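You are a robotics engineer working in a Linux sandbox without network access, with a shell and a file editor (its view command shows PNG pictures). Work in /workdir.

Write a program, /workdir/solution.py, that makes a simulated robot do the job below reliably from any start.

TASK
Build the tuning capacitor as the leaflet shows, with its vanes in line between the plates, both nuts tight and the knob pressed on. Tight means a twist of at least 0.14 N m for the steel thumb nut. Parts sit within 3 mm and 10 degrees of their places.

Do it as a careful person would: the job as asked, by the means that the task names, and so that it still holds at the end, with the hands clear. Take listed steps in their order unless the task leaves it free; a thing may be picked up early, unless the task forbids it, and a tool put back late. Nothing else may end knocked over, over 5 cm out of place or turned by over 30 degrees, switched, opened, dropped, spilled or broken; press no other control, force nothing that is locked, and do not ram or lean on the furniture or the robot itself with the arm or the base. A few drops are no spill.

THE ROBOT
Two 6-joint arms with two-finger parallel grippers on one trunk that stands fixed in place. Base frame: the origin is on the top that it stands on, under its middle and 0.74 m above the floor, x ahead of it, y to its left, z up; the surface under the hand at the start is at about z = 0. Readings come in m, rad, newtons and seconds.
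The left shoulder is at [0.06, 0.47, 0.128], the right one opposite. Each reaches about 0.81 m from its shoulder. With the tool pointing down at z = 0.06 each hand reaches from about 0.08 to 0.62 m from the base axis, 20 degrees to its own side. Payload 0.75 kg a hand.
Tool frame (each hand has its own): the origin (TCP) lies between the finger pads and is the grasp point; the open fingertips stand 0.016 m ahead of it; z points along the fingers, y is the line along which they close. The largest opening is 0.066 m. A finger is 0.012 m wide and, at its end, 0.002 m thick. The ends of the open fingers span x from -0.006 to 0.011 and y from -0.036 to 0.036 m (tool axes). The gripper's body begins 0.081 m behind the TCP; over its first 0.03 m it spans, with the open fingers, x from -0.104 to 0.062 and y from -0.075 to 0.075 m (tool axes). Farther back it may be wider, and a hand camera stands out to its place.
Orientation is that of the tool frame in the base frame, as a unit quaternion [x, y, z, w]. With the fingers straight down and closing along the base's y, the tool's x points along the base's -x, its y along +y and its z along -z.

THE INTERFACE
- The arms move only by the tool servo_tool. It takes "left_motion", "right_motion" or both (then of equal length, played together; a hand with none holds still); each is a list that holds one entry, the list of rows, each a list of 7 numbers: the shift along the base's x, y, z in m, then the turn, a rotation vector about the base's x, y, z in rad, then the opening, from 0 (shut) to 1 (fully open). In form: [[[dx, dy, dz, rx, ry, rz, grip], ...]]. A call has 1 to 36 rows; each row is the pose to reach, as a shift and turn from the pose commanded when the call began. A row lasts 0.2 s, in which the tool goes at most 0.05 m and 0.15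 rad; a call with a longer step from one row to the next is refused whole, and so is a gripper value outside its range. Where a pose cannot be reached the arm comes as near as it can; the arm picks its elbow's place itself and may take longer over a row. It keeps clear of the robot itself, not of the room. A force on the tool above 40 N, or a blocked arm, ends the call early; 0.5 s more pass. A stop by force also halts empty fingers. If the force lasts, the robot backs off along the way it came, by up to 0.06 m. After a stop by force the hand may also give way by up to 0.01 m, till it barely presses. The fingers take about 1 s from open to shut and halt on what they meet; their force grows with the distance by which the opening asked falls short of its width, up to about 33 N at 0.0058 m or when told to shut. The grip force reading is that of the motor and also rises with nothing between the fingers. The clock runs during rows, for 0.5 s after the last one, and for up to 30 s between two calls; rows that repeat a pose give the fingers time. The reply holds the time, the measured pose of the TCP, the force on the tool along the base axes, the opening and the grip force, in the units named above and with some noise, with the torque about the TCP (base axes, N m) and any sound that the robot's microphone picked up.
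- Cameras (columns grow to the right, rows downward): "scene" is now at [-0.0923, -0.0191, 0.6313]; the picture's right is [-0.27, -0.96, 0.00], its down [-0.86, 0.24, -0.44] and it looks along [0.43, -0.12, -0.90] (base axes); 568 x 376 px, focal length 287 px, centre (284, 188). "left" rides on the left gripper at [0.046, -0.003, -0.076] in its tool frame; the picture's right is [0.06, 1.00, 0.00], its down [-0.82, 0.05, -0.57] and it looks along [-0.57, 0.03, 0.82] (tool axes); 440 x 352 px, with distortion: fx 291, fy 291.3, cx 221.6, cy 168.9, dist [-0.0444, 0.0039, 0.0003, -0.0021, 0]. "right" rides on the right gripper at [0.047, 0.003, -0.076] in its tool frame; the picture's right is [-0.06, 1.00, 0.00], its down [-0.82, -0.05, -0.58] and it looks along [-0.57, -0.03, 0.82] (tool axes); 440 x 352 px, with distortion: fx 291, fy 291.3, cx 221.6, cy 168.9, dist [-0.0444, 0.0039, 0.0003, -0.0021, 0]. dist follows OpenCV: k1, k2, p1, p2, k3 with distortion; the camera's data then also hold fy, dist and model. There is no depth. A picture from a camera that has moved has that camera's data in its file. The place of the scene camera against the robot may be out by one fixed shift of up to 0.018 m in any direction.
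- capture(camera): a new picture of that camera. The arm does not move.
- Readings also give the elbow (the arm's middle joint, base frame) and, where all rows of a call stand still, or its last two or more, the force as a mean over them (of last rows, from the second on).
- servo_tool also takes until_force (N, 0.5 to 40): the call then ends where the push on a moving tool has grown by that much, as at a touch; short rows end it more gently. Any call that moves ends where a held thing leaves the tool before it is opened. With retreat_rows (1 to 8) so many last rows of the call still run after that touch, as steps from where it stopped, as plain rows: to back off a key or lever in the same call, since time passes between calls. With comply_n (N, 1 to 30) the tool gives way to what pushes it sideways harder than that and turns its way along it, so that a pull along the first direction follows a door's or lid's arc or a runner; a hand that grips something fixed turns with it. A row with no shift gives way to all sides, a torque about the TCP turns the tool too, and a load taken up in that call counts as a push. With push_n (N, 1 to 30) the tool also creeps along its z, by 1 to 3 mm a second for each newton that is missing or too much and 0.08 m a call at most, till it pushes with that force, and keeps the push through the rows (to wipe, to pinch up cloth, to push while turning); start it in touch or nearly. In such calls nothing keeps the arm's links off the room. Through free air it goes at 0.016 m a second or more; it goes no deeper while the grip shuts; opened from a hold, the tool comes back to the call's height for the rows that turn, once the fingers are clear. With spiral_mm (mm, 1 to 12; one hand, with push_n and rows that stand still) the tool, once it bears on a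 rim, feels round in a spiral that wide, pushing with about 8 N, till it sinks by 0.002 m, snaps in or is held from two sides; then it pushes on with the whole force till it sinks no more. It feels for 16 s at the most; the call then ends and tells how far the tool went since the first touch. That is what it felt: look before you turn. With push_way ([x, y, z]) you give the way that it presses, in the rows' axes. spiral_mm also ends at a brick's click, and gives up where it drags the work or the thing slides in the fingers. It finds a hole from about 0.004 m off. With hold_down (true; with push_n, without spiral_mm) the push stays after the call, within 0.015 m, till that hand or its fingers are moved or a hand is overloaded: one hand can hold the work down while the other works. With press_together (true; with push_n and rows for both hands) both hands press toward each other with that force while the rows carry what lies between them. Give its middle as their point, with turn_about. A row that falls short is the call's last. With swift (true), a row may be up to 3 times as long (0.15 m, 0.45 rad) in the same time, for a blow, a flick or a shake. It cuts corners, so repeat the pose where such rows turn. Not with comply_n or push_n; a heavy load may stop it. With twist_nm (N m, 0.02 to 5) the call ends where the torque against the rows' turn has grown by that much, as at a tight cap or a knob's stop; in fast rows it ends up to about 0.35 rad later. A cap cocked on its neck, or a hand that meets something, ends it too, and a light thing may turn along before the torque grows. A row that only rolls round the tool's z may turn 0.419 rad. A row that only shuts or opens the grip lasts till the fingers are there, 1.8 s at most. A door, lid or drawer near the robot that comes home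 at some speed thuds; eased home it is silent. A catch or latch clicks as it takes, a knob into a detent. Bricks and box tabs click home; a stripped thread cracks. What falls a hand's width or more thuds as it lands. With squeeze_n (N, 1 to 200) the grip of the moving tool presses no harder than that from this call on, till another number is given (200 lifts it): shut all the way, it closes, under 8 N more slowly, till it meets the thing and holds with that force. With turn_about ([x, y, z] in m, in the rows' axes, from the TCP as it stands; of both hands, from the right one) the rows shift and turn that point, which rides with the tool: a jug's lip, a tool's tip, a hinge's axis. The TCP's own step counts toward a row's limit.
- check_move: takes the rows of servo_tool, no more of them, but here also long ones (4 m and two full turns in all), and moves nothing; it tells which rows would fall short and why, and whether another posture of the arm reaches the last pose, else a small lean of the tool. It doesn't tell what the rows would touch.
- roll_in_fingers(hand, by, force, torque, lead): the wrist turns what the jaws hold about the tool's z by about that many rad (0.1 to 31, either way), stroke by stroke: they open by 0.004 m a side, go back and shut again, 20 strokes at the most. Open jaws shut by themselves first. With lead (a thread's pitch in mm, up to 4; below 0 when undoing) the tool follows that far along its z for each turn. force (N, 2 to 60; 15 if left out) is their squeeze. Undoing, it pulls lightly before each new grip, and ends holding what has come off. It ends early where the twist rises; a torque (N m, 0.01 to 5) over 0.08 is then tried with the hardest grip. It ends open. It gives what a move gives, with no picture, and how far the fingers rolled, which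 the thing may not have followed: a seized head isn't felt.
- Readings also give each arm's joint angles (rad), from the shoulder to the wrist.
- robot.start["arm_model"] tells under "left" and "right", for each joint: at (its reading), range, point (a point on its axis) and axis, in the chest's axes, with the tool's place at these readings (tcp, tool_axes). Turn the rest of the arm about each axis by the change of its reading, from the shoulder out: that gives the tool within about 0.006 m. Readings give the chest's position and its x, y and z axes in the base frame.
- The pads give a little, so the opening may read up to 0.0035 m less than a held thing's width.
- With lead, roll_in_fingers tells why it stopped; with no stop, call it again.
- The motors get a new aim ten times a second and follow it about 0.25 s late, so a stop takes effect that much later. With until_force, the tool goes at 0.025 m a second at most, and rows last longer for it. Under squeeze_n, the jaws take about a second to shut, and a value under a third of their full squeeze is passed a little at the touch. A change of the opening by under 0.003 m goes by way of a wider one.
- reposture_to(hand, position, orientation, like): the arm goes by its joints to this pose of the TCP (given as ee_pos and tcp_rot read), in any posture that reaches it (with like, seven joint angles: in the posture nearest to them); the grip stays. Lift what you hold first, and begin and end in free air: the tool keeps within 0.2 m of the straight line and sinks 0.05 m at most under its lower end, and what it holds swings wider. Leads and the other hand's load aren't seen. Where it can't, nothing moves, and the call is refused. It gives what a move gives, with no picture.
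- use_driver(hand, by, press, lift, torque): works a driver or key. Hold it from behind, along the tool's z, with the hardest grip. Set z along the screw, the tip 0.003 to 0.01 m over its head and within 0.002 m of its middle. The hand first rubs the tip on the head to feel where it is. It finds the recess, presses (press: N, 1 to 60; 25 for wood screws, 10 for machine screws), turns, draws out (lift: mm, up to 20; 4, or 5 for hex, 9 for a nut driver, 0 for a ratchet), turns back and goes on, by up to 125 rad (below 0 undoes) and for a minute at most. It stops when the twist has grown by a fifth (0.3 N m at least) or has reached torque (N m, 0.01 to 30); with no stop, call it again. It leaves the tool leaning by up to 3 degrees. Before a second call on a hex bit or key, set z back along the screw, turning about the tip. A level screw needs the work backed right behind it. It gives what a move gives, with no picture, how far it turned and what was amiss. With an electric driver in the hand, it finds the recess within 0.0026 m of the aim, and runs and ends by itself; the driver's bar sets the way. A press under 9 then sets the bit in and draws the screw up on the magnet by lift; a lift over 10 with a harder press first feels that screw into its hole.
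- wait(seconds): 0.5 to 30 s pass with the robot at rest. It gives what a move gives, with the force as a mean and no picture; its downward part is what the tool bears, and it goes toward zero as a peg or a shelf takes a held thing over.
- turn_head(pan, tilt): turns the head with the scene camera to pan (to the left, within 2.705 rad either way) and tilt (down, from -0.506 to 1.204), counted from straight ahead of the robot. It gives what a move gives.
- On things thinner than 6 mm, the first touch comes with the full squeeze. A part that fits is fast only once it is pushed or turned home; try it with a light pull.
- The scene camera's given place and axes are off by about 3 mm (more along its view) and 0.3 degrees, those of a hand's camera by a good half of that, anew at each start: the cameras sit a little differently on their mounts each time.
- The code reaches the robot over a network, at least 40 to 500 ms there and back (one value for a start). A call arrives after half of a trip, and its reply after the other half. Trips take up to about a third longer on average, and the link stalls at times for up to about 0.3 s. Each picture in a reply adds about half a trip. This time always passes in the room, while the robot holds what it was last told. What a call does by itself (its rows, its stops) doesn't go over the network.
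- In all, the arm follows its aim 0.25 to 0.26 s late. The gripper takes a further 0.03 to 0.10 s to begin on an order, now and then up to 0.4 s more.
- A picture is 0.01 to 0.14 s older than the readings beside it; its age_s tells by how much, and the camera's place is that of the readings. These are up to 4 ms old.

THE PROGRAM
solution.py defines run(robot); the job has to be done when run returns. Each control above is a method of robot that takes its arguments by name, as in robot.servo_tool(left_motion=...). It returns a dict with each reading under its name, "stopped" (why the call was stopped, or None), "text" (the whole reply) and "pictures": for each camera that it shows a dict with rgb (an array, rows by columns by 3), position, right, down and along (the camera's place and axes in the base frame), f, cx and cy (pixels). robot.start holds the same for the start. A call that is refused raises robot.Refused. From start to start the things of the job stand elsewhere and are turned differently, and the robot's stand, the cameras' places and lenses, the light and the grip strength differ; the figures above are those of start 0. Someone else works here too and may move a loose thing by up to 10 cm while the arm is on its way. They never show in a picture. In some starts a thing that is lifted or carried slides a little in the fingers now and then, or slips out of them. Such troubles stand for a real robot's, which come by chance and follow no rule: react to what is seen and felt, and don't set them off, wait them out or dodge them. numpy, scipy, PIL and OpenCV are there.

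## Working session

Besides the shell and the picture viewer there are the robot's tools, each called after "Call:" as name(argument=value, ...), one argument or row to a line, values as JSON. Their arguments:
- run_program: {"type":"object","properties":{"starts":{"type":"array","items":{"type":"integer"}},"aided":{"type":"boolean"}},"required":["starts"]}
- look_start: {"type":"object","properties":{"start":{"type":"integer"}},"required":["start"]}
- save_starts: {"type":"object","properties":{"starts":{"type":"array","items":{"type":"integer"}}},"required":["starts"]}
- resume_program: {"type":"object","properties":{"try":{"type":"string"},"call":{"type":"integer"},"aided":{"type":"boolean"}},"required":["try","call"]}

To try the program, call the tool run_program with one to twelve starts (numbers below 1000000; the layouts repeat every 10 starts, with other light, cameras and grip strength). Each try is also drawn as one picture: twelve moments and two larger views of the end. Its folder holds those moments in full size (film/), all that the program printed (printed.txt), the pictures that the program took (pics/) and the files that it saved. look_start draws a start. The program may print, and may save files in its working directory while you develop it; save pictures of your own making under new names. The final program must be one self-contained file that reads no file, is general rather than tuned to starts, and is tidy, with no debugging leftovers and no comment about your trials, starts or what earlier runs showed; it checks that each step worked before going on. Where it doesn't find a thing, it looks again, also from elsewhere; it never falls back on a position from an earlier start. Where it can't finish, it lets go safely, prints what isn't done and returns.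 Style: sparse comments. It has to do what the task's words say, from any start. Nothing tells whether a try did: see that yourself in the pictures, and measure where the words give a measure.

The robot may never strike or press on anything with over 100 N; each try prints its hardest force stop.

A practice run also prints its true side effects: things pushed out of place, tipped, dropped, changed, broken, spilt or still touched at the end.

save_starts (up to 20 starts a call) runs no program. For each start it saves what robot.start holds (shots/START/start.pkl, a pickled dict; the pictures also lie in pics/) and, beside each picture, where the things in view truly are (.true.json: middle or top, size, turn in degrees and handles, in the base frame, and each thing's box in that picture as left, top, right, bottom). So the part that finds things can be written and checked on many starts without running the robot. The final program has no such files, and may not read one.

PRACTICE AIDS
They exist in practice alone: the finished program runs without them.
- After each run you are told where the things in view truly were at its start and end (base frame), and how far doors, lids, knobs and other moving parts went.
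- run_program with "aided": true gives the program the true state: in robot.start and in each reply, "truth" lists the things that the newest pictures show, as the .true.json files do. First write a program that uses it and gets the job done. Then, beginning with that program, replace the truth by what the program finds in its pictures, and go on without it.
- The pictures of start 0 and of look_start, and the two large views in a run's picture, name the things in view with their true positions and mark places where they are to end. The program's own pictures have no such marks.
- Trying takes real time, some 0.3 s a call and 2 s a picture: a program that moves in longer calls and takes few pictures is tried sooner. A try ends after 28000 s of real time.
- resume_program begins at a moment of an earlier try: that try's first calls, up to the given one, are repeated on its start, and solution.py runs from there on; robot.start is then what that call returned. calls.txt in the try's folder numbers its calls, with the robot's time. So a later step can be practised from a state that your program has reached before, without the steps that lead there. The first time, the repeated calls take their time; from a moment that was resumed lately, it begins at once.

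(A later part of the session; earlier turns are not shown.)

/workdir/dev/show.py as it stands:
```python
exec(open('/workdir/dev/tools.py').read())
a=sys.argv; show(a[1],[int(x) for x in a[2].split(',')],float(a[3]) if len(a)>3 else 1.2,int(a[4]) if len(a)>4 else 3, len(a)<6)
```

```bash
cd /workdir && cat src/70_build*; cat dev/hooks.py dev/full.py
```

```text
# ---------------------------------------------------------------- building

class Builder(Handler):
    """Puts each part into its seat and checks it there."""
    NUDGES = [(0, 0, 0), (0, 0, 0), (1, 0, 4), (-1, 0, -4), (0, 1, 8), (0, -1, -8),
              (1.5, 1.5, 13), (-1.5, -1.5, -13), (1.5, -1.5, 19), (-1.5, 1.5, -19)]
    STROKE = 2.5
    TIGHT = 0.2

    def holding_at(self, arm, place, z):
        """The tool's pose that has the held part at this height over its place."""
        return self.foot @ shift(z=z - place[2, 3]) @ place @ inv(arm.held.T)

    def height(self, arm, seat):
        return act(inv(self.foot) @ arm.tool() @ arm.held.T, seat.holes)[:, 2].max()

    def way_in(self, arm, seat):
        options = self.put_poses(arm, seat, arm.held.T, self.room())
        if not options:
            raise Trouble(f'the {seat.kind.name} lies askew in the fingers')
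        return options[0][1:]

    def sight_posts(self, arm, seat):
        """Measures the foot from a place near the seat from which the held part hides little of it."""
        goal = self.lifted(arm, self.holding_at(arm, self.way_in(arm, seat)[0], seat.entries[0] + 0.022))
        model, mask = self.foot_model(), arm.held.view

        def shown(tool):
            T = arm.hand @ inv(tool) @ self.foot
            E = shown_edges(model, T)
            seen = across(mask, T, E)[2]
            return min(seen.sum(), 100) + 2 * min(30, (seen & (E[:, 2] > 0.08)).sum()) - apart(tool, goal) / 0.002

        places = [goal] + [shift(x, y) @ goal for r in (0.03, 0.05) for x, y in ring(0, 0, r, 8)]
        for tool in islice((T for T in sorted(places, key=shown, reverse=True) if self.possible(arm, T)), 3):
            self.travel(arm, tool)
            if self.calibration.update(self.regard(arm), model):
                return True
        return False

    def hover(self, arm, seat):
        """Brings the held part over its rods; returns its place and the height at which to let go."""
        if not self.sight_posts(arm, seat):
            self.scene()
            if not self.sight_posts(arm, seat):
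                raise Trouble('the foot is not to be seen where it stood')
        place, end = self.way_in(arm, seat)
        goal = self.holding_at(arm, place, seat.entries[0] + 0.011)
        self.go(arm, *self.way(arm, goal), speed=0.15)
        self.calibration.update(self.regard(arm), self.foot_model())
        return place, end

    def lower(self, arm, seat, place, end):
        """Lowers the held part step by step; where it catches, it is raised and tried a little aside."""
        top, stride = seat.entries[0], 0.014 if len(seat.holes) > 1 else 0.022
        z, nudge = min(top + 0.003, self.height(arm, seat)), 0
        for _ in range(30):
            if z <= end:
                return
            x, y, yaw = self.NUDGES[nudge]
            nudged = place @ shift(x * MM, y * MM) @ spin(yaw * DEG * (seat.kind is VANE and z < top))
            if z > top:
                arm.settle(self.holding_at(arm, nudged, z), act(arm.held.T, seat.holes), 0.5 * MM, 5)
            ahead = [entry - 0.007 if z < entry + 0.005 else entry + 0.003 for entry in seat.entries if entry < z]
            target = max([end, z - stride] + ahead)
            self.go(arm, self.holding_at(arm, nudged, target), speed=0.05, contact=True)
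            self.regard(arm)
            z = self.height(arm, seat)
            if z - target < (3 if arm.push > 11 else 6.2) * MM:
                z, nudge = target, 0
                continue
            nudge += 1
            if nudge == len(self.NUDGES):
                break
            z = top + 0.003 if z > top - 0.003 else z + 0.003
            self.go(arm, self.holding_at(arm, place, z), speed=0.05, contact=True)
            self.calibration.update(self.regard(arm), self.foot_model())
        raise Trouble(f'the {seat.kind.name} does not go down')

    def grip_nut(self, arm, seat, place):
        """Opens, turns the wrist back and takes the nut squarely; returns how high it stands over its seat."""
        arm.jaws(self.opening(NUT))
        arm.held = None
        arm.roll(-self.STROKE - arm.wrist)
        found = self.find_on_rods(arm.look(), seat, place, 0.33)
        if found is None:
            raise Trouble('the nut is not to be seen on its post')
        goal = self.foot @ pointing_down(*place[:2, 3], found[2, 3] + 0.022, yaw_of(inv(self.foot) @ arm.tool() @ DOWN))
        arm.settle(goal, [(0, 0, 0.012)], 0.7 * MM, 4)
        arm.jaws(0, squeeze_n=200)
        if arm.width < NUT.width - 4.5 * MM:
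            raise Trouble('the fingers missed the nut')
        return found[2, 3] - place[2, 3]

    def tighten(self, arm, friction):
        """Turns the seated nut on in small steps; returns whether the twist, less the wrist's friction, is enough."""
        arm.bear(14)
        twists = [0.0, 0.0]
        while arm.wrist < 2.9:
            arm.roll(0.035)
            twists.append(arm.twist - friction)
            if np.mean(twists[-3:]) > self.TIGHT:
                return True
            if len(twists) > 40 or len(twists) > 12 and np.mean(twists[-8:]) < 0.03:
                return np.mean(twists[-12:]) > 0.8 * self.TIGHT
        return False

    def screw(self, arm, seat, place):
        """Runs the nut down its thread stroke by stroke, bearing on it so that the foot stays put."""
        idle = [0.06]
        for _ in range(20):
            rise, tight = self.grip_nut(arm, seat, place), False
            arm.bear(10)
            if arm.roll(self.STROKE - arm.wrist, step=0.155, twist_nm=0.08):
                idle.append(arm.twist)
            elif rise < 2.5 * MM:
                tight = self.tighten(arm, max(0.04, np.median(idle)))
            arm.bear(0)
            if tight:
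                return
        raise Trouble('the nut does not come tight')

    def press(self, arm):
        """Presses the knob harder and harder till it snaps on."""
        arm.held.origin = None
        for force in (8, 11, 14, 17, 20, 24, 28):
            arm.bear(force)
            if arm.reply.get('heard'):
                break
        arm.bear(10)
        arm.bear(0)

    def find_on_rods(self, view, seat, place, least=0.5):
        """The part's pose on its rods, in the foot's axes, as this picture shows it; or None."""
        self.calibration.update(view, self.foot_model().behind(seat.kind.model.at(place)))

        def trial(z, yaw=0.0):
            T = shift(z=z) @ place @ spin(yaw)
            model = seat.kind.model.behind(Model(RODS).solids + self.stack(), T)
            cov = spread(0.4, 1.5, 1.0, 4 if seat.kind.period else 0.1)
            return z, fit(view, model, inv(view.T) @ self.foot @ T, cov, reaches=(3, 2, 1.5))

        trials = [trial(z) for z in np.arange(0, seat.entries[0] - place[2, 3] + 0.002, 0.003)]
        if seat.kind is VANE:
            z = max(trials, key=lambda row: row[1].merit)[0]
            trials += [trial(z, yaw * DEG) for yaw in range(-42, 43, 6)]
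        found = max(trials, key=lambda row: row[1].merit)[1]
        return inv(self.foot) @ view.T @ found.T if found.score > least and found.count > 15 else None

    def inspect(self, arm, seat, place):
        """Looks for the part on its rods, from several sides if need be."""
        for view in islice(self.glances(arm, (self.foot @ place)[:2, 3], 0.055, yaw_of(arm.tool() @ DOWN)), 6):
            found = self.find_on_rods(view, seat, place)
            if found is not None:
                return found
        return None

    def regrip(self, arm, seat, found):
        """Takes hold again of a part that is on its rods; returns the arm."""
        item = Item(seat.kind, self.foot @ found)
        choice = self.plan(item, seat, [arm]) or self.plan(item, seat, self.arms)
        if not choice:
            raise Trouble(f'the {seat.kind.name} hangs out of reach')
        arm, grip = choice
        over = shift(z=0.02) @ item.T @ grip
        self.travel(arm, over, grip=self.opening(seat.kind))
        arm.settle(over, [TIPS[:3, 3]], 1.0 * MM)
        self.go(arm, item.T @ grip, speed=0.06)
        arm.settle(item.T @ grip, [TIPS[:3, 3]], 0.8 * MM, 3)
        if not self.close_on(arm, item, grip):
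            raise Trouble(f'the {seat.kind.name} could not be taken hold of')
        arm.held.origin = None
        return arm

    def unload(self):
        """Gets both hands empty and clear; a loose part is put back where it was taken."""
        for arm in self.arms:
            held = arm.held
            if held and held.origin is not None and arm.width > held.kind.width - 6 * MM:
                try:
                    self.go(arm, self.lifted(arm, arm.tool()), speed=0.08)
                    self.regard(arm)
                    self.set_down(arm, held.origin @ inv(held.T))
                except Trouble as trouble:
                    print(trouble)
            if arm.held or arm.tool()[2, 3] < self.CEILING:
                self.let_go(arm, max(arm.width, held.kind.width if held else 0) + 8 * MM)

    def install(self, seat):
        """Takes a part to its seat, and after a mishap goes on with what is found; returns the arm."""
        arm, place, found = self.arms[1], seat.T, None
        for _ in range(6):
            done, on_rods = False, found is not None
            try:
                if on_rods:
                    arm, end = self.regrip(arm, seat, found), max(seat.stop, place[2, 3] + MM)
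                else:
                    arm = self.pick(seat)
                    place, end = self.hover(arm, seat)
                on_rods = True
                self.lower(arm, seat, place, end)
                if seat.kind is NUT:
                    self.screw(arm, seat, place)
                if seat.kind is KNOB:
                    self.press(arm)
                self.let_go(arm, seat.kind.width + 8 * MM)
                done = True
            except Trouble as trouble:
                print(trouble)
                arm = next((other for other in self.arms if other.held), arm)
            last = arm.tool()[:2, 3]
            self.unload()
            self.calibration.P = self.calibration.loosened(*((1, 0.7) if seat.stop else (0.15, 0.1)))
            found = self.inspect(arm, seat, place) if on_rods else None
            if found is None:
                self.survey()
                self.seek(seat.kind, last)
            elif found[2, 3] < place[2, 3] + 2.5 * MM and (done or not seat.stop):
                self.built.append(Item(seat.kind, place))
                return arm
        raise Stuck(f'the {seat.kind.name} does not stay in its place')

    def vane_angle(self, view):
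        """How far the vanes are turned out from between the plates, or None if the picture does not show it."""
        axle = shift(BUSH[0] * MM, BUSH[1] * MM)
        discs = [item.solids()[0] for item in self.built if item.kind is VANE]
        model = Model([(s, shift(z=T[2, 3])) for s, T in discs])
        rest = [(s, T) for s, T in self.stack() if s is not discs[0][0]]
        fits = [fit(view, model.behind(rest, T), inv(view.T) @ self.foot @ T, spread(0.5, 0.5, 0.2, 3), reaches=(3, 2, 1.5))
                for T in (axle @ spin(angle * DEG) for angle in range(-44, 45, 4))]
        found = max(fits, key=lambda found: found.merit)
        return yaw_of(inv(self.foot) @ view.T @ found.T) if found.score > 0.65 and found.count > 15 else None

    def look_at_vanes(self, arm, knob):
        for view in self.glances(arm, (self.foot @ knob.T)[:2, 3], 0.06, yaw_of(self.foot)):
            self.calibration.update(view, self.foot_model())
            angle = self.vane_angle(view)
            if angle is not None:
                return angle
        raise Stuck('the vanes are not to be seen between the plates')

    def line_up(self, arm, knob):
        """Turns the vanes by the knob till they lie between the plates."""
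        for tolerance in (3, 4, 6):
            angle = self.look_at_vanes(arm, knob)
            if abs(angle) < tolerance * DEG:
                return
            arm = self.regrip(arm, knob, knob.T)
            for _ in range(4):
                arm.roll(angle, step=0.1)
                angle = self.vane_angle(self.regard(arm)) or 0.0
                if abs(angle) < DEG or abs(arm.wrist + angle) > self.STROKE:
                    break
            self.let_go(arm, KNOB.width + 8 * MM)
        if abs(self.look_at_vanes(arm, knob)) > 8 * DEG:
            raise Stuck('the vanes do not stay in line')

    def build(self):
        self.prepare()
        while self.todo:
            seat = self.todo[0]
            arm = self.install(seat)
            self.todo.pop(0)
        self.line_up(arm, seat)

    def withdraw(self):
        self.unload()
        for arm in self.arms:
            self.park(arm)


def run(robot):
    builder = Builder(robot)
    try:
        builder.build()
        print('The capacitor is built.')
    except Exception as trouble:
        missing = ', '.join(seat.kind.name for seat in builder.todo) or 'lining up the vanes'
        print(f'Stopped because {trouble}. Not done: {missing}.')
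    try:
        builder.withdraw()
    except (Trouble, robot.Refused) as trouble:
        print(f'The hands are not parked because {trouble}.')
import pickle, time, sys, traceback
DEV = dict(views=[], moves=[], T0=time.time(), calls=0, t=0, marks=[])
np.set_printoptions(precision=2, suppress=True, linewidth=200)
def say(*a): print('[%d %ds]' % (DEV['calls'], DEV['t']), *a)
def _wrap_robot(robot):
    class W:
        Refused = robot.Refused
        start = robot.start
        def __getattr__(self, name):
            f = getattr(robot, name)
            def g(**kw):
                DEV['calls'] += 1
                r = f(**kw)
                DEV['t'] = r.get('t', DEV.get('t'))
                if r.get('truth'): DEV['truth'] = r['truth']
                if name not in ('capture', 'check_move'): DEV.setdefault('raw', []).append(dict(call=DEV['calls'], name=name, kw=kw, tag=DEV.get('tag'), r={k: v for k, v in r.items() if k not in ('pictures', 'text', 'truth')}))
                extra = [l for l in r['text'].split('\n') if any(w in l for w in ('sound', 'heard', 'click', 'thud', 'crack'))]
                if r.get('stopped') or extra: say('!!', name, r.get('stopped'), extra)
                if name == 'check_move' and 'short' in r['text']: say('check', r['text'][:110])
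                if name == 'capture' and kw['camera'] == 'scene': DEV['scene_truth'] = r.get('truth')
                return r
            return g
    return W()
def _keep(v, arm):
    v.rec = dict(png=cv2.imencode('.png', v.rgb)[1], f=v.f, c=v.c, dist=v.dist, T=v.T, call=DEV['calls'], tag=DEV.get('tag'), fits=[], side='scene', hand=None, id=len(DEV['views']), truth=DEV.get('truth'))
    if arm: v.rec.update(q=v.q, side=arm.side, width=v.width, hand=arm.hand, balance=arm.balance, held=arm.held and (arm.held.kind.name, arm.held.T))
    DEV['views'].append(v.rec); DEV['view'] = v
def _hook(cls, name):
    def deco(g):
        f = getattr(cls, name)
        setattr(cls, name, lambda self, *a, **k: g(f, self, *a, **k))
    return deco
def _mark(view, label, model, T, score):
    if hasattr(view, 'rec'):
        E = shown_edges(model, T); uv, _, ok = across(view, T, E)
        view.rec['fits'].append(dict(label=label, T=T, score=score, uv=np.float32(uv[ok])))
def _it(i): return '%s(%d,%d,%d,%.2f)' % (i.kind.name, *i.T[:3, 3] * 1e3, i.score)
@_hook(Arm, 'look')
def _(f, self):
    v = f(self); _keep(v, self)
    return v
@_hook(Finder, 'overview')
def _(f, self):
    v = f(self); _keep(v, None)
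    if self.eye is not None: v.rec['T'] = self.eye
    return v
@_hook(Finder, 'scene')
def _(f, self):
    foot = self.foot; v = f(self); say('scene v%d' % v.rec['id'], '' if foot is self.foot else 'NOTE foot re-found, moved %s' % (log6(inv(foot) @ self.foot) * 1e3)); return v
@_hook(Finder, 'find_furniture')
def _(f, self, view):
    f(self, view); view.rec['T'] = view.T; say('board', log6(self.board) * 1e3, 'foot', log6(self.foot) * 1e3, 'leaflet', [T[:3, 3] * 1e3 for s, T in self.fixtures[3:]])
@_hook(Arm, 'follow')
def _(f, self, path, *a, **kw):
    q0, aim0 = self.q, self.aim
    r = f(self, path, *a, **kw)
    F = np.array(self.reply[self.side + '_wrist_force'])
    if len(path):
        miss = gap(self.tool(path[-1]), self.tool())
        DEV['moves'].append(dict(side=self.side, q0=q0, aim0=aim0, path=np.array(path), q=self.q, aim=self.aim, miss=miss, F=F, call=DEV['calls'], tag=DEV.get('tag'), kw=kw))
        if kw.get('contact') or np.abs(miss[:3]).max() > .005: say('   move z %.1f miss' % (self.tool()[2, 3] * 1e3), miss * 1e3, 'F', F)
    else: say('   jaws %.1f' % (self.width * 1e3), 'force', self.reply[self.side + '_gripper_force'])
    return r
@_hook(Arm, 'settle')
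def _(f, self, goal, points, *a, **k):
    n = DEV['calls']; f(self, goal, points, *a, **k)
    say('   settle n=%d miss %.2f dz %.1f' % (DEV['calls'] - n, self.miss(goal, points) * 1e3, (self.tool()[2, 3] - goal[2, 3]) * 1e3))
@_hook(Arm, 'bear')
def _(f, self, force):
    r = f(self, force); say('   bear %d z %.1f' % (force, self.tool()[2, 3] * 1e3), 'F', np.array(self.reply[self.side + '_wrist_force'])); return r
_search = search
def search(*a, **k):
    DEV['found'] = _search(*a, **k); DEV['searches'] = DEV.get('searches', 0) + 1; return DEV['found']
@_hook(Calibration, 'update')
def _(f, self, view, model, *a, **k):
    before = inv(view.arm.camera(view.q)) @ self.foot; foot = self.foot; view.rec.setdefault('cal', []).append(dict(foot=foot, prior=before, P=self.P, errors=view.arm.errors, mount=view.arm.mount))
    r = f(self, view, model, *a, **k); F = DEV['found']; _mark(view, 'foot', model, F.T, F.score); view.rec['T'] = view.T; view.rec['foot'] = self.foot
    by = log6(inv(foot) @ self.foot) * 1e3
    say('  cal v%d' % view.rec['id'], r, '%.2f n%d cost %.1f' % (F.score, F.count, F.cost), 'top moved', (act(inv(before) @ F.T, [0.011, 0, .115]) - [0.011, 0, .115]) * 1e3, 'NOTE foot by %s' % by if DEV.get('tag') and np.abs(by / [1, 1, 1, 15, 15, 15]).max() > 1.2 else '')
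    return r
@_hook(Handler, 'refine')
def _(f, self, view, item, *a):
    T0 = item.T; r = f(self, view, item, *a); F = DEV['found']; _mark(view, item.kind.name, item.kind.standing, F.T, F.score)
    say('  refine v%d' % view.rec['id'], '%.2f n%d' % (F.score, F.count), item.T[:3, 3] * 1e3, 'by', log6(inv(T0) @ item.T) * 1e3)
    return r
@_hook(Finder, 'sighted')
def _(f, self, view, kind, centre, radius):
    r = f(self, view, kind, centre, radius)
    for i in r: _mark(view, i.kind.name, i.kind.standing, inv(view.T) @ i.T, i.score)
    if view.rec['side'] != 'scene': say('  sighted v%d' % view.rec['id'], *map(_it, r))
    return r
@_hook(Finder, 'confirm')
def _(f, self, view, item, eye):
    r = f(self, view, item, eye); F = DEV['found']; _mark(view, item.kind.name, item.kind.standing, F.T, F.score)
    say('  confirm v%d %.2f z %.1f' % (view.rec['id'], F.score, (view.T @ F.T)[2, 3] * 1e3), r and _it(r) + ' tilt %.1f' % (tilt_of(r.T) / DEG), '' if r else 'NOTE unconfirmed'); return r
@_hook(Finder, 'seek')
def _(f, self, kind, place):
    say('NOTE seek', kind.name, place * 1e3); return f(self, kind, place)
@_hook(Handler, 'approach')
def _(f, self, arm, item, grip):
    r, view = f(self, arm, item, grip)
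    say('  approach v%d' % DEV['view'].rec['id'], arm.side, item.T[:3, 3] * 1e3, r and (r.kind.name, round(r.score, 2), r.T[:3, 3] * 1e3, round(yaw_of(r.T) / DEG)))
    return r, view
@_hook(Handler, 'grasp')
def _(f, self, arm, item, grip):
    T = item.T @ grip; say('  grasp', arm.side, _it(item), 'yaw', round(yaw_of(T @ DOWN) / DEG), 'lean', round(lean_of(T) / DEG))
    r = f(self, arm, item, grip)
    if not r: say('NOTE grasp failed')
    return r
@_hook(Handler, 'regard')
def _(f, self, arm, *a, **k):
    T0 = arm.held.T; view = f(self, arm, *a, **k); h = arm.held
    if h:
        free = view.free; view.free = np.ones_like(free); _mark(view, 'held', h.kind.model, arm.hand @ h.T, h.score); view.free = free
        say('  held v%d %.2f w%.1f' % (view.rec['id'], h.score, arm.width * 1e3), 'at', h.T[:3, 3] * 1e3, 'by', gap(T0, h.T) * 1e3, 'in foot', (inv(self.foot) @ arm.tool() @ h.T)[:3, 3] * 1e3)
    return view
@_hook(Finder, 'survey')
def _(f, self, *a, **k):
    f(self, *a, **k); say('survey v%d' % self.plan_view.rec['id'], *map(_it, self.items))
    if DEV.get('scene_truth'): say('truth', *['%s(%d,%d,%d|%d,%d)' % (t['name'].split()[-1], *np.array(t['centre']) * 1e3, t['yaw'], t['tilt']) for t in DEV['scene_truth'] if 'centre' in t and 'yaw' in t])
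_fit = fit
def fit(*a, **k):
    r = _fit(*a, **k); DEV.setdefault('fits', []).append((r, a[1])); del DEV['fits'][:-60]; return r
@_hook(Builder, 'find_on_rods')
def _(f, self, v, seat, place, *a, **k):
    DEV['fits'] = []; r = f(self, v, seat, place, *a, **k)
    F, model = max([x for x in DEV['fits'] if x[1].solids[0][0] is seat.kind.model.solids[0][0]], key=lambda x: x[0].merit)
    _mark(v, 'held', model, F.T, F.score)
    say('  INSPECT v%d %.2f n%d' % (v.rec['id'], F.score, F.count), None if r is None else log6(inv(place) @ r) * 1e3)
    return r
@_hook(Builder, 'vane_angle')
def _(f, self, v):
    DEV['fits'] = []; r = f(self, v)
    F, model = max(DEV['fits'], key=lambda x: x[0].merit); _mark(v, 'held', model, F.T, F.score)
    say('  NOTE VANES v%d %.2f n%d' % (v.rec['id'], F.score, F.count), r and round(r / DEG, 1)); return r
@_hook(Builder, 'hover')
def _(f, self, arm, seat):
    r = f(self, arm, seat); say('  hover', arm.side, 'end %.1f' % (r[1] * 1e3), 'yaw', round(yaw_of(arm.tool() @ DOWN) / DEG), 'q', arm.q); return r
@_hook(Builder, 'tighten')
def _(f, self, arm, friction):
    r = f(self, arm, friction); say('  NOTE tighten', r, 'friction %.3f twist %.3f' % (friction, arm.twist)); return r
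@_hook(Builder, 'regrip')
def _(f, self, arm, seat, found):
    say('NOTE regrip', log6(inv(seat.T) @ found) * 1e3); return f(self, arm, seat, found)
@_hook(Handler, 'relay')
def _(f, self, arm, item, grip, seat):
    say('  RELAY', arm.side, item.kind.name, 'lean', round(lean_of(grip) / DEG)); f(self, arm, item, grip, seat); say('  relayed to', self.items[-1].T[:3, 3] * 1e3)
@_hook(Arm, 'roll')
def _(f, self, angle, *a, **k):
    r = f(self, angle, *a, **k); say('   roll %.2f -> q6 %.3f aim %.3f' % (angle, self.q[5], self.aim[5]), 'M', np.array(self.reply[self.side + '_torque']), 'F', np.array(self.reply[self.side + '_wrist_force']), 'w %.1f' % (self.width * 1e3), self.tool()[:3, 3] * 1e3); return r
_KINDS = {k.name: k for k in Finder.KINDS + list(LYING.values())}
def checkpoint(h, **extra):
    it = lambda i: i and (i.kind.name, i.T, i.cov, i.score, getattr(i, 'origin', None))
    arms = [dict({k: v for k, v in a.__dict__.items() if k not in ('robot', 'reply', 'held', 'chain')}, chain=a.chain.__dict__, held=it(a.held)) for a in h.arms]
    st = dict(arms=arms, foot=h.foot, P=h.calibration.P, board=h.board, eye=h.eye, failed=h.failed, todo=len(h.todo), plan=h.plan_view.rec['id'], planT=h.plan_view.T, extra=extra,
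              fixtures=[('holder' if s is HOLDER else 'leaflet', T) for s, T in h.fixtures[3:]], **{k: [it(i) for i in getattr(h, k)] for k in ('items', 'built', 'homes', 'misses')})
    DEV.setdefault('states', {})[DEV['calls']] = st; say('CHECKPOINT', DEV['calls'])
def restore(robot, st):
    h = Builder.__new__(Builder); h.robot = robot; h.arms = []
    def it(r):
        if not r: return None
        i = Item(_KINDS[r[0]], r[1], r[2], r[3]); i.origin = r[4]; return i
    for d in st['arms']:
        a = Arm.__new__(Arm); a.__dict__.update(d); a.robot = robot; a.chain = Chain.__new__(Chain); a.chain.__dict__.update(d['chain']); a.held = it(d['held']); h.arms.append(a)
    h.calibration = Calibration(h.arms, st['foot']); h.calibration.P = st['P']; h.board, h.eye, h.failed = st['board'], st['eye'], list(st['failed'])
    for k in ('items', 'built', 'homes', 'misses'): setattr(h, k, [it(r) for r in st[k]])
    h.fixtures = MAST.at(np.eye(4)) + [(HOLDER if n == 'holder' else LEAFLET.model.solids[0][0], T) for n, T in st['fixtures']]; h.todo = seats()[20 - st['todo']:]
    d, T = st['plan_rec'], st['planT']
    h.plan_view = View(dict(rgb=cv2.imdecode(d['png'], 1), f=d['f'][0], fy=d['f'][1], cx=d['c'][0] + .5, cy=d['c'][1] + .5, dist=d['dist'], right=T[:3, 0], down=T[:3, 1], along=T[:3, 2], position=T[:3, 3])); _keep(h.plan_view, None)
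    for a in h.arms: a.read(robot.start) if a.side + '_joint angles' in robot.start else None
    return h, st['extra']
@_hook(Builder, 'install')
def _(f, self, seat):
    DEV['tag'] = seat.kind.name; DEV['step'] = 20 - len(self.todo); say('STEP', DEV['step'], seat.kind.name); checkpoint(self); return f(self, seat)
@_hook(Builder, 'line_up')
def _(f, self, arm, seat):
    DEV['tag'] = 'line up'; say('STEP 20 line'); checkpoint(self); return f(self, arm, seat)
def dump(**extra):
    DEV.update(extra)
    pickle.dump({k: v for k, v in DEV.items() if k not in ('view', 'found', 'fits')}, open('log.pkl', 'wb'))
def run(robot):
    robot = _wrap_robot(robot)
    h = Builder(robot)
    try:
        try: h.build(); print('BUILT')
        except Exception: traceback.print_exc(file=sys.stdout)
        h.withdraw()
    except Exception: traceback.print_exc(file=sys.stdout)
    finally: dump(); print('real', time.time() - DEV['T0'], 'cpu', time.process_time()); print('-' * 1500)
```

```bash
cd /workdir && ls runs | tail -15; sed -n '/STEP 2 /,$p' runs/013_start26/printed.txt | cut -c1-230 | head -190
```

```text
011_start8
011_start9
012_start2
013_start20
013_start21
013_start22
013_start23
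013_start24
013_start25
013_start26
013_start27
013_start28
013_start29
013_start30
013_start31
[119 191s] STEP 2 vane
[119 191s] CHECKPOINT 119
[120 197s]    move z 255.3 miss [ 0.01  1.04  5.33 -1.87 -5.9  -2.89] F [ 5.1 -4.5  1.6]
[124 202s]   sighted v41 vane(92,-300,8,1.00)
[127 204s]   confirm v42 0.93 z 7.1 vane(92,-301,7,1.00) tilt 0.1 
[127 204s]   approach v42 right [  95.49 -301.47    8.93] ('vane', 1, array([  92.96, -301.46,    7.86]), 0)
[128 204s]   grasp right vane(92,-301,7,1.00) yaw 0 lean 0
[131 208s]   refine v43 0.86 n95 [  92.31 -300.49    7.26] by [-0.65  0.96 -0.6  -0.76 -1.5   0.81]
[133 210s]   refine v44 0.77 n96 [  92.31 -300.48    7.45] by [-0.01  0.01  0.19 -0.05  0.08  1.44]
[134 212s]    settle n=0 miss 0.67 dz -0.1
[135 213s] !! servo_tool stopped in row 4 (right hand): the force on the tool passed its limit at 44 N (the readings are from after the stop); the commanded pose is now the measured one []
[135 213s]    move z 35.6 miss [ 0.33  1.69  6.64 11.63 -4.71  2.81] F [ 0.2 -3.9  0.7]
the right arm did not arrive: stopped in row 4 (right hand): the force on the tool passed its limit at 44 N (the readings are from after the stop); the commanded pose is now the measured one
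[136 214s]    jaws 40.5 force 0.0
[139 221s] scene v45 
[139 221s] survey v45 plate(256,142,23,1.00) plate(177,142,24,1.00) plate(336,142,21,1.00) end plate(336,-64,19,0.99) vane(95,-301,8,1.00) vane(183,-301,8,1.00) vane(270,-302,9,1.00) knob(101,-118,8,1.00) sleeve(404,-239,0,0.90) s
[139 221s] NOTE seek vane [  94.62 -298.77]
[142 250s]   sighted v46 vane(93,-301,7,1.00) vane(181,-301,8,1.00)
[146 257s]   sighted v47 vane(268,-303,7,1.00)
[149 259s]   confirm v48 0.89 z 5.2 vane(269,-304,6,1.00) tilt 0.1 
[149 259s]   approach v48 right [ 270.79 -302.12    9.02] ('vane', 1, array([ 269.08, -304.56,    6.53]), 0)
[150 259s]   grasp right vane(269,-304,6,1.00) yaw 0 lean 0
[153 263s]   refine v49 0.80 n96 [ 268.96 -303.51    6.17] by [-0.13  1.04 -0.36 -1.7   0.37  1.65]
[155 264s]   refine v50 0.87 n96 [ 269.03 -303.55    5.97] by [ 0.07 -0.03 -0.2  -0.75  1.03  1.01]
[156 266s]    settle n=0 miss 0.28 dz -0.2
[157 267s]    move z 33.1 miss [-0.29  0.39  5.65  1.6  -2.75 -1.16] F [-1.5  1.4 31.3]
[157 267s] NOTE grasp failed
[158 268s]    jaws 30.1 force 0.6
[161 274s] scene v51 
[161 274s] survey v51 plate(256,142,23,1.00) plate(177,142,24,1.00) plate(336,142,21,1.00) end plate(336,-64,19,1.00) vane(95,-301,8,1.00) vane(183,-301,8,1.00) vane(271,-302,9,1.00) knob(101,-118,8,1.00) sleeve(404,-239,0,0.90) s
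[165 309s]   sighted v52 vane(91,-300,8,1.00)
[168 312s]   confirm v53 0.89 z 7.3 vane(92,-301,8,1.00) tilt 0.0 
[168 312s]   approach v53 right [  95.53 -301.48    8.91] ('vane', 1, array([  92.79, -301.73,    8.  ]), 0)
[169 312s]   grasp right vane(92,-301,8,1.00) yaw 0 lean 0
[172 316s]   refine v54 0.81 n95 [  92.37 -300.63    7.29] by [-0.43  1.1  -0.71  0.3  -1.11  1.68]
[174 317s]   refine v55 0.77 n95 [  92.4  -300.52    7.46] by [ 0.04  0.11  0.18  0.19 -0.21  1.97]
[175 319s]    settle n=0 miss 0.43 dz -0.0
[176 321s] !! servo_tool stopped in row 4 (right hand): the force on the tool passed its limit at 42 N (the readings are from after the stop); the commanded pose is now the measured one []
[176 321s]    move z 35.5 miss [  0.79   1.74   6.57  15.77  -2.14 -10.23] F [0.4 2.3 1.3]
the right arm did not arrive: stopped in row 4 (right hand): the force on the tool passed its limit at 42 N (the readings are from after the stop); the commanded pose is now the measured one
[177 322s]    jaws 41.0 force 0.2
[180 328s] scene v56 
[180 328s] survey v56 plate(256,142,23,1.00) plate(177,142,24,1.00) plate(337,142,21,1.00) end plate(336,-64,19,1.00) vane(95,-304,9,1.00) vane(183,-301,8,1.00) vane(271,-302,9,1.00) knob(101,-118,8,1.00) sleeve(404,-239,0,0.90) s
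[180 328s] NOTE seek vane [  95.17 -298.79]
[183 363s]   sighted v57 vane(93,-303,7,1.00) vane(181,-301,8,1.00)
[187 368s]   sighted v58 vane(269,-304,6,0.98)
[190 370s]   confirm v59 0.97 z 5.4 vane(269,-304,6,1.00) tilt 0.1 
[190 370s]   approach v59 right [ 271.09 -302.04    9.01] ('vane', 1, array([ 269.92, -304.56,    6.55]), 0)
[191 370s]   grasp right vane(269,-304,6,1.00) yaw 60 lean 0
[194 374s]   refine v60 0.77 n98 [ 269.52 -303.39    5.83] by [-0.4   1.17 -0.72  1.56 -1.07  1.12]
[196 375s]   refine v61 0.82 n95 [ 269.49 -303.24    5.74] by [-0.03  0.15 -0.08  1.01 -1.4   0.08]
[197 377s]    settle n=0 miss 0.10 dz 0.7
[198 378s]    move z 32.9 miss [ 0.58  0.35  5.69  4.46 -7.4  -0.35] F [-0.9  0.2 31.3]
[198 378s] NOTE grasp failed
[199 379s]    jaws 29.5 force 0.0
[202 383s] scene v62 
[202 383s] survey v62 plate(256,142,23,1.00) plate(177,142,24,1.00) plate(337,142,21,1.00) end plate(336,-64,19,1.00) vane(95,-304,8,1.00) vane(183,-301,8,1.00) vane(271,-302,9,1.00) knob(101,-118,8,1.00) sleeve(404,-239,0,0.90) s
[206 417s]   sighted v63 vane(92,-303,8,1.00)
[209 420s]   confirm v64 0.92 z 7.4 vane(92,-304,8,1.00) tilt 0.0 
[209 420s]   approach v64 right [  95.47 -304.09    8.99] ('vane', 1, array([  92.9 , -304.03,    8.1 ]), 0)
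[210 420s]   grasp right vane(92,-304,8,1.00) yaw 0 lean 0
[213 423s]   refine v65 0.87 n95 [  92.46 -303.18    7.49] by [-0.44  0.85 -0.61 -1.13 -0.58  1.3 ]
[215 425s]   refine v66 0.80 n96 [  92.47 -303.17    7.63] by [0.01 0.01 0.14 0.39 0.18 0.56]
[217 428s]    settle n=1 miss 0.41 dz -0.0
[218 429s] !! servo_tool stopped in row 4 (right hand): the force on the tool passed its limit at 55 N (the readings are from after the stop); the commanded pose is now the measured one []
[218 429s]    move z 35.3 miss [-0.69  0.58  6.14  6.69 -4.27  3.78] F [-0.1 -0.9  5.4]
the right arm did not arrive: stopped in row 4 (right hand): the force on the tool passed its limit at 55 N (the readings are from after the stop); the commanded pose is now the measured one
[219 431s]    jaws 38.2 force 0.0
[222 438s] scene v67 
[222 438s] survey v67 plate(257,142,22,1.00) plate(177,142,24,1.00) plate(337,142,21,1.00) end plate(336,-64,19,1.00) vane(95,-304,9,1.00) vane(183,-301,8,1.00) vane(271,-302,9,1.00) knob(101,-118,8,1.00) sleeve(404,-239,0,0.90) s
[222 438s] NOTE seek vane [  93.78 -302.56]
[225 472s]   sighted v68 vane(93,-303,7,1.00) vane(181,-301,8,0.99)
[229 478s]   sighted v69 vane(268,-304,7,1.00)
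[232 480s]   confirm v70 0.97 z 5.5 vane(270,-304,6,1.00) tilt 0.1 
[232 480s]   approach v70 right [ 271.14 -302.05    9.03] ('vane', 1, array([ 270.17, -304.24,    6.66]), 0)
[233 480s]   grasp right vane(270,-304,6,1.00) yaw 30 lean 0
[236 484s]   refine v71 0.81 n97 [ 269.53 -303.39    5.81] by [-0.65  0.85 -0.85  0.09 -1.04  1.29]
[238 485s]   refine v72 0.89 n99 [ 269.86 -303.73    5.91] by [ 0.34 -0.34  0.1   0.55 -0.1   0.87]
[241 489s]    settle n=2 miss 0.97 dz 0.5
[242 491s]    move z 33.0 miss [ 0.61 -0.09  5.62 -0.06 -1.97 -4.37] F [-0.4 -1.7 31.5]
[242 491s] NOTE grasp failed
[243 491s]    jaws 30.4 force 0.8
[246 496s] scene v73 
[246 496s] survey v73 plate(257,142,22,1.00) plate(177,142,24,1.00) plate(336,142,22,1.00) end plate(336,-64,19,1.00) vane(95,-304,8,1.00) vane(183,-301,8,1.00) vane(271,-301,9,1.00) knob(101,-118,8,1.00) sleeve(404,-239,0,0.90) s
[250 531s]   sighted v74 vane(92,-303,8,1.00)
[253 533s]   confirm v75 0.93 z 7.1 vane(93,-304,8,1.00) tilt 0.0 
[253 533s]   approach v75 right [  95.58 -304.36    8.99] ('vane', 1, array([  93.24, -304.66,    8.04]), 0)
[254 533s]   grasp right vane(93,-304,8,1.00) yaw 0 lean 0
[257 537s]   refine v76 0.80 n96 [  92.64 -303.62    7.05] by [-0.6   1.03 -0.99 -0.85 -1.74  0.33]
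[259 539s]   refine v77 0.76 n97 [  92.63 -303.38    7.32] by [-0.01  0.24  0.27 -0.05 -0.22  2.18]
[260 540s]    settle n=0 miss 0.51 dz 0.8
[261 542s] !! servo_tool stopped in row 4 (right hand): the force on the tool passed its limit at 47 N (the readings are from after the stop); the commanded pose is now the measured one []
[261 542s]    move z 35.3 miss [ 0.17  0.02  6.51  0.81 -1.69 -2.46] F [-0.2 -0.2  4.4]
the right arm did not arrive: stopped in row 4 (right hand): the force on the tool passed its limit at 47 N (the readings are from after the stop); the commanded pose is now the measured one
[262 543s]    jaws 37.9 force 0.0
[265 550s] scene v78 
[265 550s] survey v78 plate(256,142,23,1.00) plate(177,142,24,1.00) plate(336,142,22,1.00) end plate(336,-64,19,1.00) vane(95,-304,9,1.00) vane(183,-301,8,1.00) vane(271,-301,9,1.00) knob(101,-118,8,1.00) sleeve(404,-239,0,0.90) s
[265 550s] NOTE seek vane [  94.76 -303.33]
[268 581s]   sighted v79 vane(93,-304,7,1.00) vane(181,-301,8,1.00)
[272 587s]   sighted v80 vane(270,-304,6,1.00)
[275 589s]   confirm v81 0.97 z 4.8 vane(270,-303,6,1.00) tilt 0.1 
[275 589s]   approach v81 right [ 271.32 -301.69    9.02] ('vane', 1, array([ 270.4 , -303.64,    6.25]), 0)
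[276 589s]   grasp right vane(270,-303,6,1.00) yaw 90 lean 0
[279 593s]   refine v82 0.91 n97 [ 270.22 -302.93    5.92] by [-0.18  0.71 -0.33 -0.25  1.94 -0.12]
[281 594s]   refine v83 0.84 n89 [ 270.34 -302.48    5.84] by [ 0.12  0.45 -0.08  0.97  1.07 -0.72]
[282 596s]    settle n=0 miss 0.48 dz 0.0
[283 597s]    move z 33.1 miss [ 0.46 -0.03  5.78 -0.66 -2.87 -5.12] F [-1.3 -2.3 28.4]
[283 597s] NOTE grasp failed
[284 598s]    jaws 28.9 force 0.1
[287 604s] scene v84 
[287 604s] survey v84 plate(257,142,22,1.00) plate(177,142,24,1.00) plate(336,142,22,1.00) end plate(336,-64,19,1.00) vane(95,-304,9,1.00) vane(183,-301,8,1.00) vane(271,-301,9,1.00) knob(101,-118,8,1.00) sleeve(404,-239,0,0.90) s
[291 640s]   sighted v85 vane(92,-303,8,1.00)
[294 642s]   confirm v86 0.88 z 7.6 vane(92,-304,8,1.00) tilt 0.0 
[294 642s]   approach v86 right [  95.57 -304.79    9.02] ('vane', np.float64(1.0), array([  92.89, -304.91,    8.26]), 0)
[295 642s]   grasp right vane(92,-304,8,1.00) yaw 0 lean 0
[298 646s]   refine v87 0.85 n96 [  92.39 -303.84    7.52] by [-0.5   1.06 -0.74 -0.91 -0.9   1.35]
[300 648s]   refine v88 0.78 n95 [  92.51 -304.05    7.65] by [ 0.11 -0.2   0.13 -0.36  0.38  2.19]
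[301 650s]    settle n=0 miss 0.98 dz -0.1
[302 651s] !! servo_tool stopped in row 4 (right hand): the force on the tool passed its limit at 47 N (the readings are from after the stop); the commanded pose is now the measured one []
[302 651s]    move z 35.5 miss [-0.11  1.46  6.33 10.22  0.26 -2.06] F [ 0.1 -3.6  2.4]
the right arm did not arrive: stopped in row 4 (right hand): the force on the tool passed its limit at 47 N (the readings are from after the stop); the commanded pose is now the measured one
[303 653s]    jaws 41.0 force 0.1
[306 659s] scene v89 
[306 659s] survey v89 plate(256,142,23,1.00) plate(177,142,24,1.00) plate(336,142,22,1.00) end plate(336,-64,19,1.00) vane(95,-305,8,1.00) vane(183,-301,8,1.00) vane(271,-301,9,1.00) knob(101,-118,8,1.00) sleeve(404,-239,0,0.90) s
[306 659s] NOTE seek vane [  94.39 -302.55]
[309 694s]   sighted v90 vane(93,-304,7,1.00) vane(181,-301,8,0.97)
[313 701s]   sighted v91 vane(269,-302,7,1.00)
[316 703s]   confirm v92 0.90 z 5.3 vane(269,-303,6,1.00) tilt 0.0 
[316 703s]   approach v92 right [ 271.6  -301.42    9.2 ] ('vane', 1, array([ 269.97, -303.78,    6.62]), 0)
[317 703s]   grasp right vane(269,-303,6,1.00) yaw -30 lean 0
[320 707s]   refine v93 0.92 n97 [ 270.01 -302.72    5.52] by [ 0.03  1.06 -1.09 -2.19 -1.33  2.1 ]
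[322 708s]   refine v94 0.89 n98 [ 270.14 -303.07    5.58] by [ 0.13 -0.35  0.05 -0.91 -0.16 -0.69]
[323 710s]    settle n=0 miss 0.99 dz -0.8
[324 711s]    move z 33.1 miss [ 0.93 -0.18  6.05 -1.82 -3.36 -4.78] F [-1.2 -4.7 26.4]
[324 711s] NOTE grasp failed
[325 712s]    jaws 29.5 force 0.1
[328 718s] scene v95 
[328 718s] survey v95 plate(256,142,23,1.00) plate(177,142,24,1.00) plate(336,142,22,1.00) end plate(336,-64,19,1.00) vane(95,-305,9,1.00) vane(183,-301,8,1.00) vane(271,-301,9,1.00) knob(101,-118,8,1.00) sleeve(404,-239,0,0.90) s
[332 752s]   sighted v96 vane(92,-304,8,1.00)
[335 755s]   confirm v97 0.93 z 7.3 vane(93,-305,8,1.00) tilt 0.0 
[335 755s]   approach v97 right [  95.55 -305.01    9.03] ('vane', 1, array([  93.08, -305.51,    8.1 ]), 0)
[336 755s]   grasp right vane(93,-305,8,1.00) yaw 0 lean 0
[339 759s]   refine v98 0.83 n97 [  92.46 -304.3     7.25] by [-0.62  1.2  -0.85 -0.43 -1.44  1.18]
[341 760s]   refine v99 0.79 n96 [  92.49 -304.03    7.45] by [ 0.03  0.28  0.2  -0.44  0.1   2.02]
[342 762s]    settle n=0 miss 0.64 dz 0.1
[343 764s] !! servo_tool stopped in row 4 (right hand): the force on the tool passed its limit at 41 N (the readings are from after the stop); the commanded pose is now the measured one []
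[343 764s]    move z 35.5 miss [-0.63  1.98  6.6   7.84 -3.25  2.99] F [ 1.7 -3.9  2.4]
the right arm did not arrive: stopped in row 4 (right hand): the force on the tool passed its limit at 41 N (the readings are from after the stop); the commanded pose is now the measured one
[344 765s]    jaws 39.8 force 0.0
[347 771s] scene v100 
[347 771s] survey v100 plate(256,142,23,1.00) plate(177,142,24,1.00) plate(336,142,22,1.00) end plate(336,-64,19,0.99) vane(95,-305,9,1.00) vane(183,-301,8,1.00) vane(271,-301,9,1.00) knob(101,-118,8,1.00) sleeve(404,-239,0,0.90) 
[347 771s] NOTE seek vane [  93.84 -302.02]
[350 806s]   sighted v101 vane(93,-305,7,1.00) vane(181,-301,8,0.99)
Traceback (most recent call last):
  File "solution.py", line 2050, in run
    try: h.build(); print('BUILT')
         ~~~~~~~^^
  File "solution.py", line 1840, in build
    arm = self.install(seat)
  File "solution.py", line 1894, in <lambda>
    setattr(cls, name, lambda self, *a, **k: g(f, self, *a, **k))
                                             ~^^^^^^^^^^^^^^^^^^
  File "solution.py", line 2037, in _
    DEV['tag'] = seat.kind.name; DEV['step'] = 20 - len(self.todo); say('STEP', DEV['step'], seat.kind.name); checkpoint(self); return f(self, seat)
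                                                                                                                                       ~^^^^^^^^^^^^
  File "solution.py", line 1799, in install
    raise Stuck(f'the {seat.kind.name} does not stay in its place')
<run_path>.Stuck: the vane does not stay in its place
real 1636.562689781189 cpu 399.490045619
--------------------------------------------------------------------------------------------------------------------------------------------------------------------------------------------------------------------------------------
```

```bash
cd /workdir && sed -n '1,/STEP 1 /p' runs/013_start26/printed.txt | cut -c1-250 | head -60; python3 dev/show.py 013_start26 41,42,43,44,49,50 1.2 3; ls runs/013_start26
```

```text
[8 15s]   cal v3 True 0.87 n427 cost 3.0 top moved [-8.19 18.55 -2.61] 
[10 19s]   cal v4 True 0.87 n412 cost 1.0 top moved [-0.11 -0.42 -0.47] 
[12 27s]   cal v5 True 0.93 n412 cost 9.2 top moved [-1.52 -0.2  -0.07] 
[14 31s]   cal v6 True 0.88 n444 cost 2.1 top moved [ 0.57 -0.32  0.19] 
[16 34s]   cal v7 True 0.88 n422 cost 1.1 top moved [ 0.32  0.12 -0.03] 
[19 43s]   cal v8 True 0.95 n432 cost 2.0 top moved [-8.27  6.04 -5.29] 
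[21 47s]   cal v9 True 0.88 n419 cost 16.8 top moved [ 3.23 -1.62  1.52] 
[23 54s]   cal v10 True 0.91 n421 cost 34.6 top moved [-3.67  0.51 -0.63] 
[25 59s]   cal v11 True 0.81 n443 cost 46.7 top moved [-1.03  1.84  1.16] 
[27 62s]   cal v12 True 0.88 n424 cost 11.1 top moved [ 0.28  0.53 -0.01] 
[27 62s]   cal v3 True 0.86 n427 cost 0.0 top moved [ 0.32  0.05 -0.18] 
[27 62s]   cal v4 True 0.87 n412 cost 0.4 top moved [-0.49 -0.19  0.08] 
[27 62s]   cal v5 True 0.94 n412 cost 2.6 top moved [-0.92  0.59 -0.05] 
[27 62s]   cal v6 True 0.88 n444 cost 2.5 top moved [ 0.74 -0.25  0.23] 
[27 62s]   cal v7 True 0.87 n422 cost 0.2 top moved [ 0.02 -0.04  0.05] 
[27 62s]   cal v8 True 0.96 n432 cost 0.1 top moved [ 0.85 -0.21 -0.68] 
[27 62s]   cal v9 True 0.88 n419 cost 1.6 top moved [-0.56  0.38  0.73] 
[27 62s]   cal v10 True 0.91 n421 cost 8.8 top moved [-1.27 -0.97 -0.4 ] 
[27 62s]   cal v11 True 0.91 n444 cost 19.7 top moved [-0.98  1.07  0.21] 
[27 62s]   cal v12 True 0.90 n424 cost 7.8 top moved [ 0.43  0.35 -0.02] 
[29 67s] board [223.39 -65.04   0.     0.     0.    -2.95] foot [197.33 -64.09   8.45   1.06   0.73  -6.75] leaflet [array([454.83, -15.4 ,   6.  ])]
[29 67s] survey v13 plate(99,144,19,1.00) plate(179,143,19,1.00) plate(259,143,19,1.00) plate(338,142,19,1.00) end plate(336,-64,19,1.00) vane(95,-301,8,1.00) vane(183,-301,8,1.00) vane(270,-302,8,1.00) knob(101,-118,8,1.00) shaft(334,-196,9,0.90) sl
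[29 67s] STEP 0 shaft
[29 67s] CHECKPOINT 29
[33 92s]   sighted v14 shaft(333,-195,7,0.93)
[36 94s]   confirm v15 0.93 z 6.4 shaft(334,-195,8,0.90) tilt 0.2 
[36 94s]   approach v15 right [ 334.19 -196.84    9.  ] ('shaft', np.float32(0.9), array([ 334.19, -195.37,    8.65]), -1)
[37 94s]   grasp right shaft(334,-195,8,0.90) yaw 89 lean 0
[40 97s]   refine v16 0.73 n87 [ 334.3  -195.44    8.62] by [ 0.11 -0.07 -0.03 -2.34  0.63  3.02]
[42 98s]   refine v17 0.85 n133 [ 334.28 -195.58    8.36] by [-0.02 -0.13 -0.26 -0.48 -0.33 -0.45]
[46 105s]    settle n=2 miss 0.64 dz -0.2
[48 107s]    settle n=1 miss 1.11 dz 0.4
[49 108s]    jaws 6.9 force 33.0
[50 108s]   held v18 0.63 w6.9 at [-1.67  2.61 80.51] by [ -3.61   2.61   3.74 -24.39 -57.28   0.06] in foot [ 136.24 -127.06   -3.65]
[55 118s]   held v19 0.64 w6.9 at [-1.71  2.98 80.54] by [-0.03  0.37  0.03  6.23 -2.57  2.75] in foot [-16.84  -1.32 146.68]
[55 118s]   cal v19 True 0.89 n375 cost 11.8 top moved [ 0.13 -0.89 -0.11] NOTE foot by [-1.56 -0.53 -0.13  0.22  0.27 -2.63]
[57 121s]   held v20 0.70 w6.9 at [-1.73  2.97 80.56] by [-0.03 -0.01  0.02  6.5  -0.44  2.61] in foot [-16.43   1.76  41.5 ]
[57 121s]   cal v20 True 0.90 n238 cost 15.0 top moved [-0.42  0.82  0.04] 
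[57 121s]   hover right end 7.5 yaw 0 q [1.26 0.28 1.54 0.07 1.35 1.23]
[58 123s]    settle n=1 miss 0.43 dz 0.8
[59 125s]    move z 110.3 miss [ 1.19 -0.19  0.58  1.86 -0.19 -0.75] F [1.6 2.5 6.7]
[60 125s]   held v21 0.67 w6.9 at [-1.64  2.99 80.53] by [ 0.09  0.01 -0.03 -0.29  4.05  3.58] in foot [-15.99   0.71  21.44]
[61 127s]    move z 100.9 miss [ 0.69 -0.47  4.63 10.04 -4.34 -1.09] F [ 2.4  1.  11. ]
[62 127s]   held v22 0.83 w6.9 at [-0.73  2.22 78.1 ] by [ 0.91 -0.76 -2.43 19.51  6.7   0.08] in foot [-16.94   0.04  14.47]
[63 128s]    move z 100.3 miss [  0.41  -0.11  -3.39 -10.24   2.45  -0.42] F [ 5.9 14.5 -2.3]
[64 128s]   held v23 0.81 w6.9 at [-0.76  2.3  78.1 ] by [-0.03  0.08 -0.   -0.74 -0.47 -1.4 ] in foot [-16.74  -0.2   14.18]
[64 128s]   cal v23 True 0.87 n165 cost 2.4 top moved [-0.29 -0.1   0.06] 
[65 130s]    move z 94.5 miss [-0.06 -0.42  0.73  0.71 -3.38  2.09] F [2.2 3.9 7.9]
[66 130s]   held v24 0.83 w6.9 at [-0.84  2.   78.14] by [-0.09 -0.3   0.04  5.52 -1.2  -3.97] in foot [-16.89   0.21   8.32]
[67 132s]    jaws 16.0 force 0.1
[71 137s]   cal v25 True 0.87 n390 cost 1.9 top moved [0.2  0.1  0.13] 
[71 137s]   INSPECT v25 0.87 n108 [ 0.02  0.1   0.08  6.77 -1.47  5.58]
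[71 137s] STEP 1 plate
calls.txt
film
film.png
log.pkl
pics
printed.txt
solution.py
```

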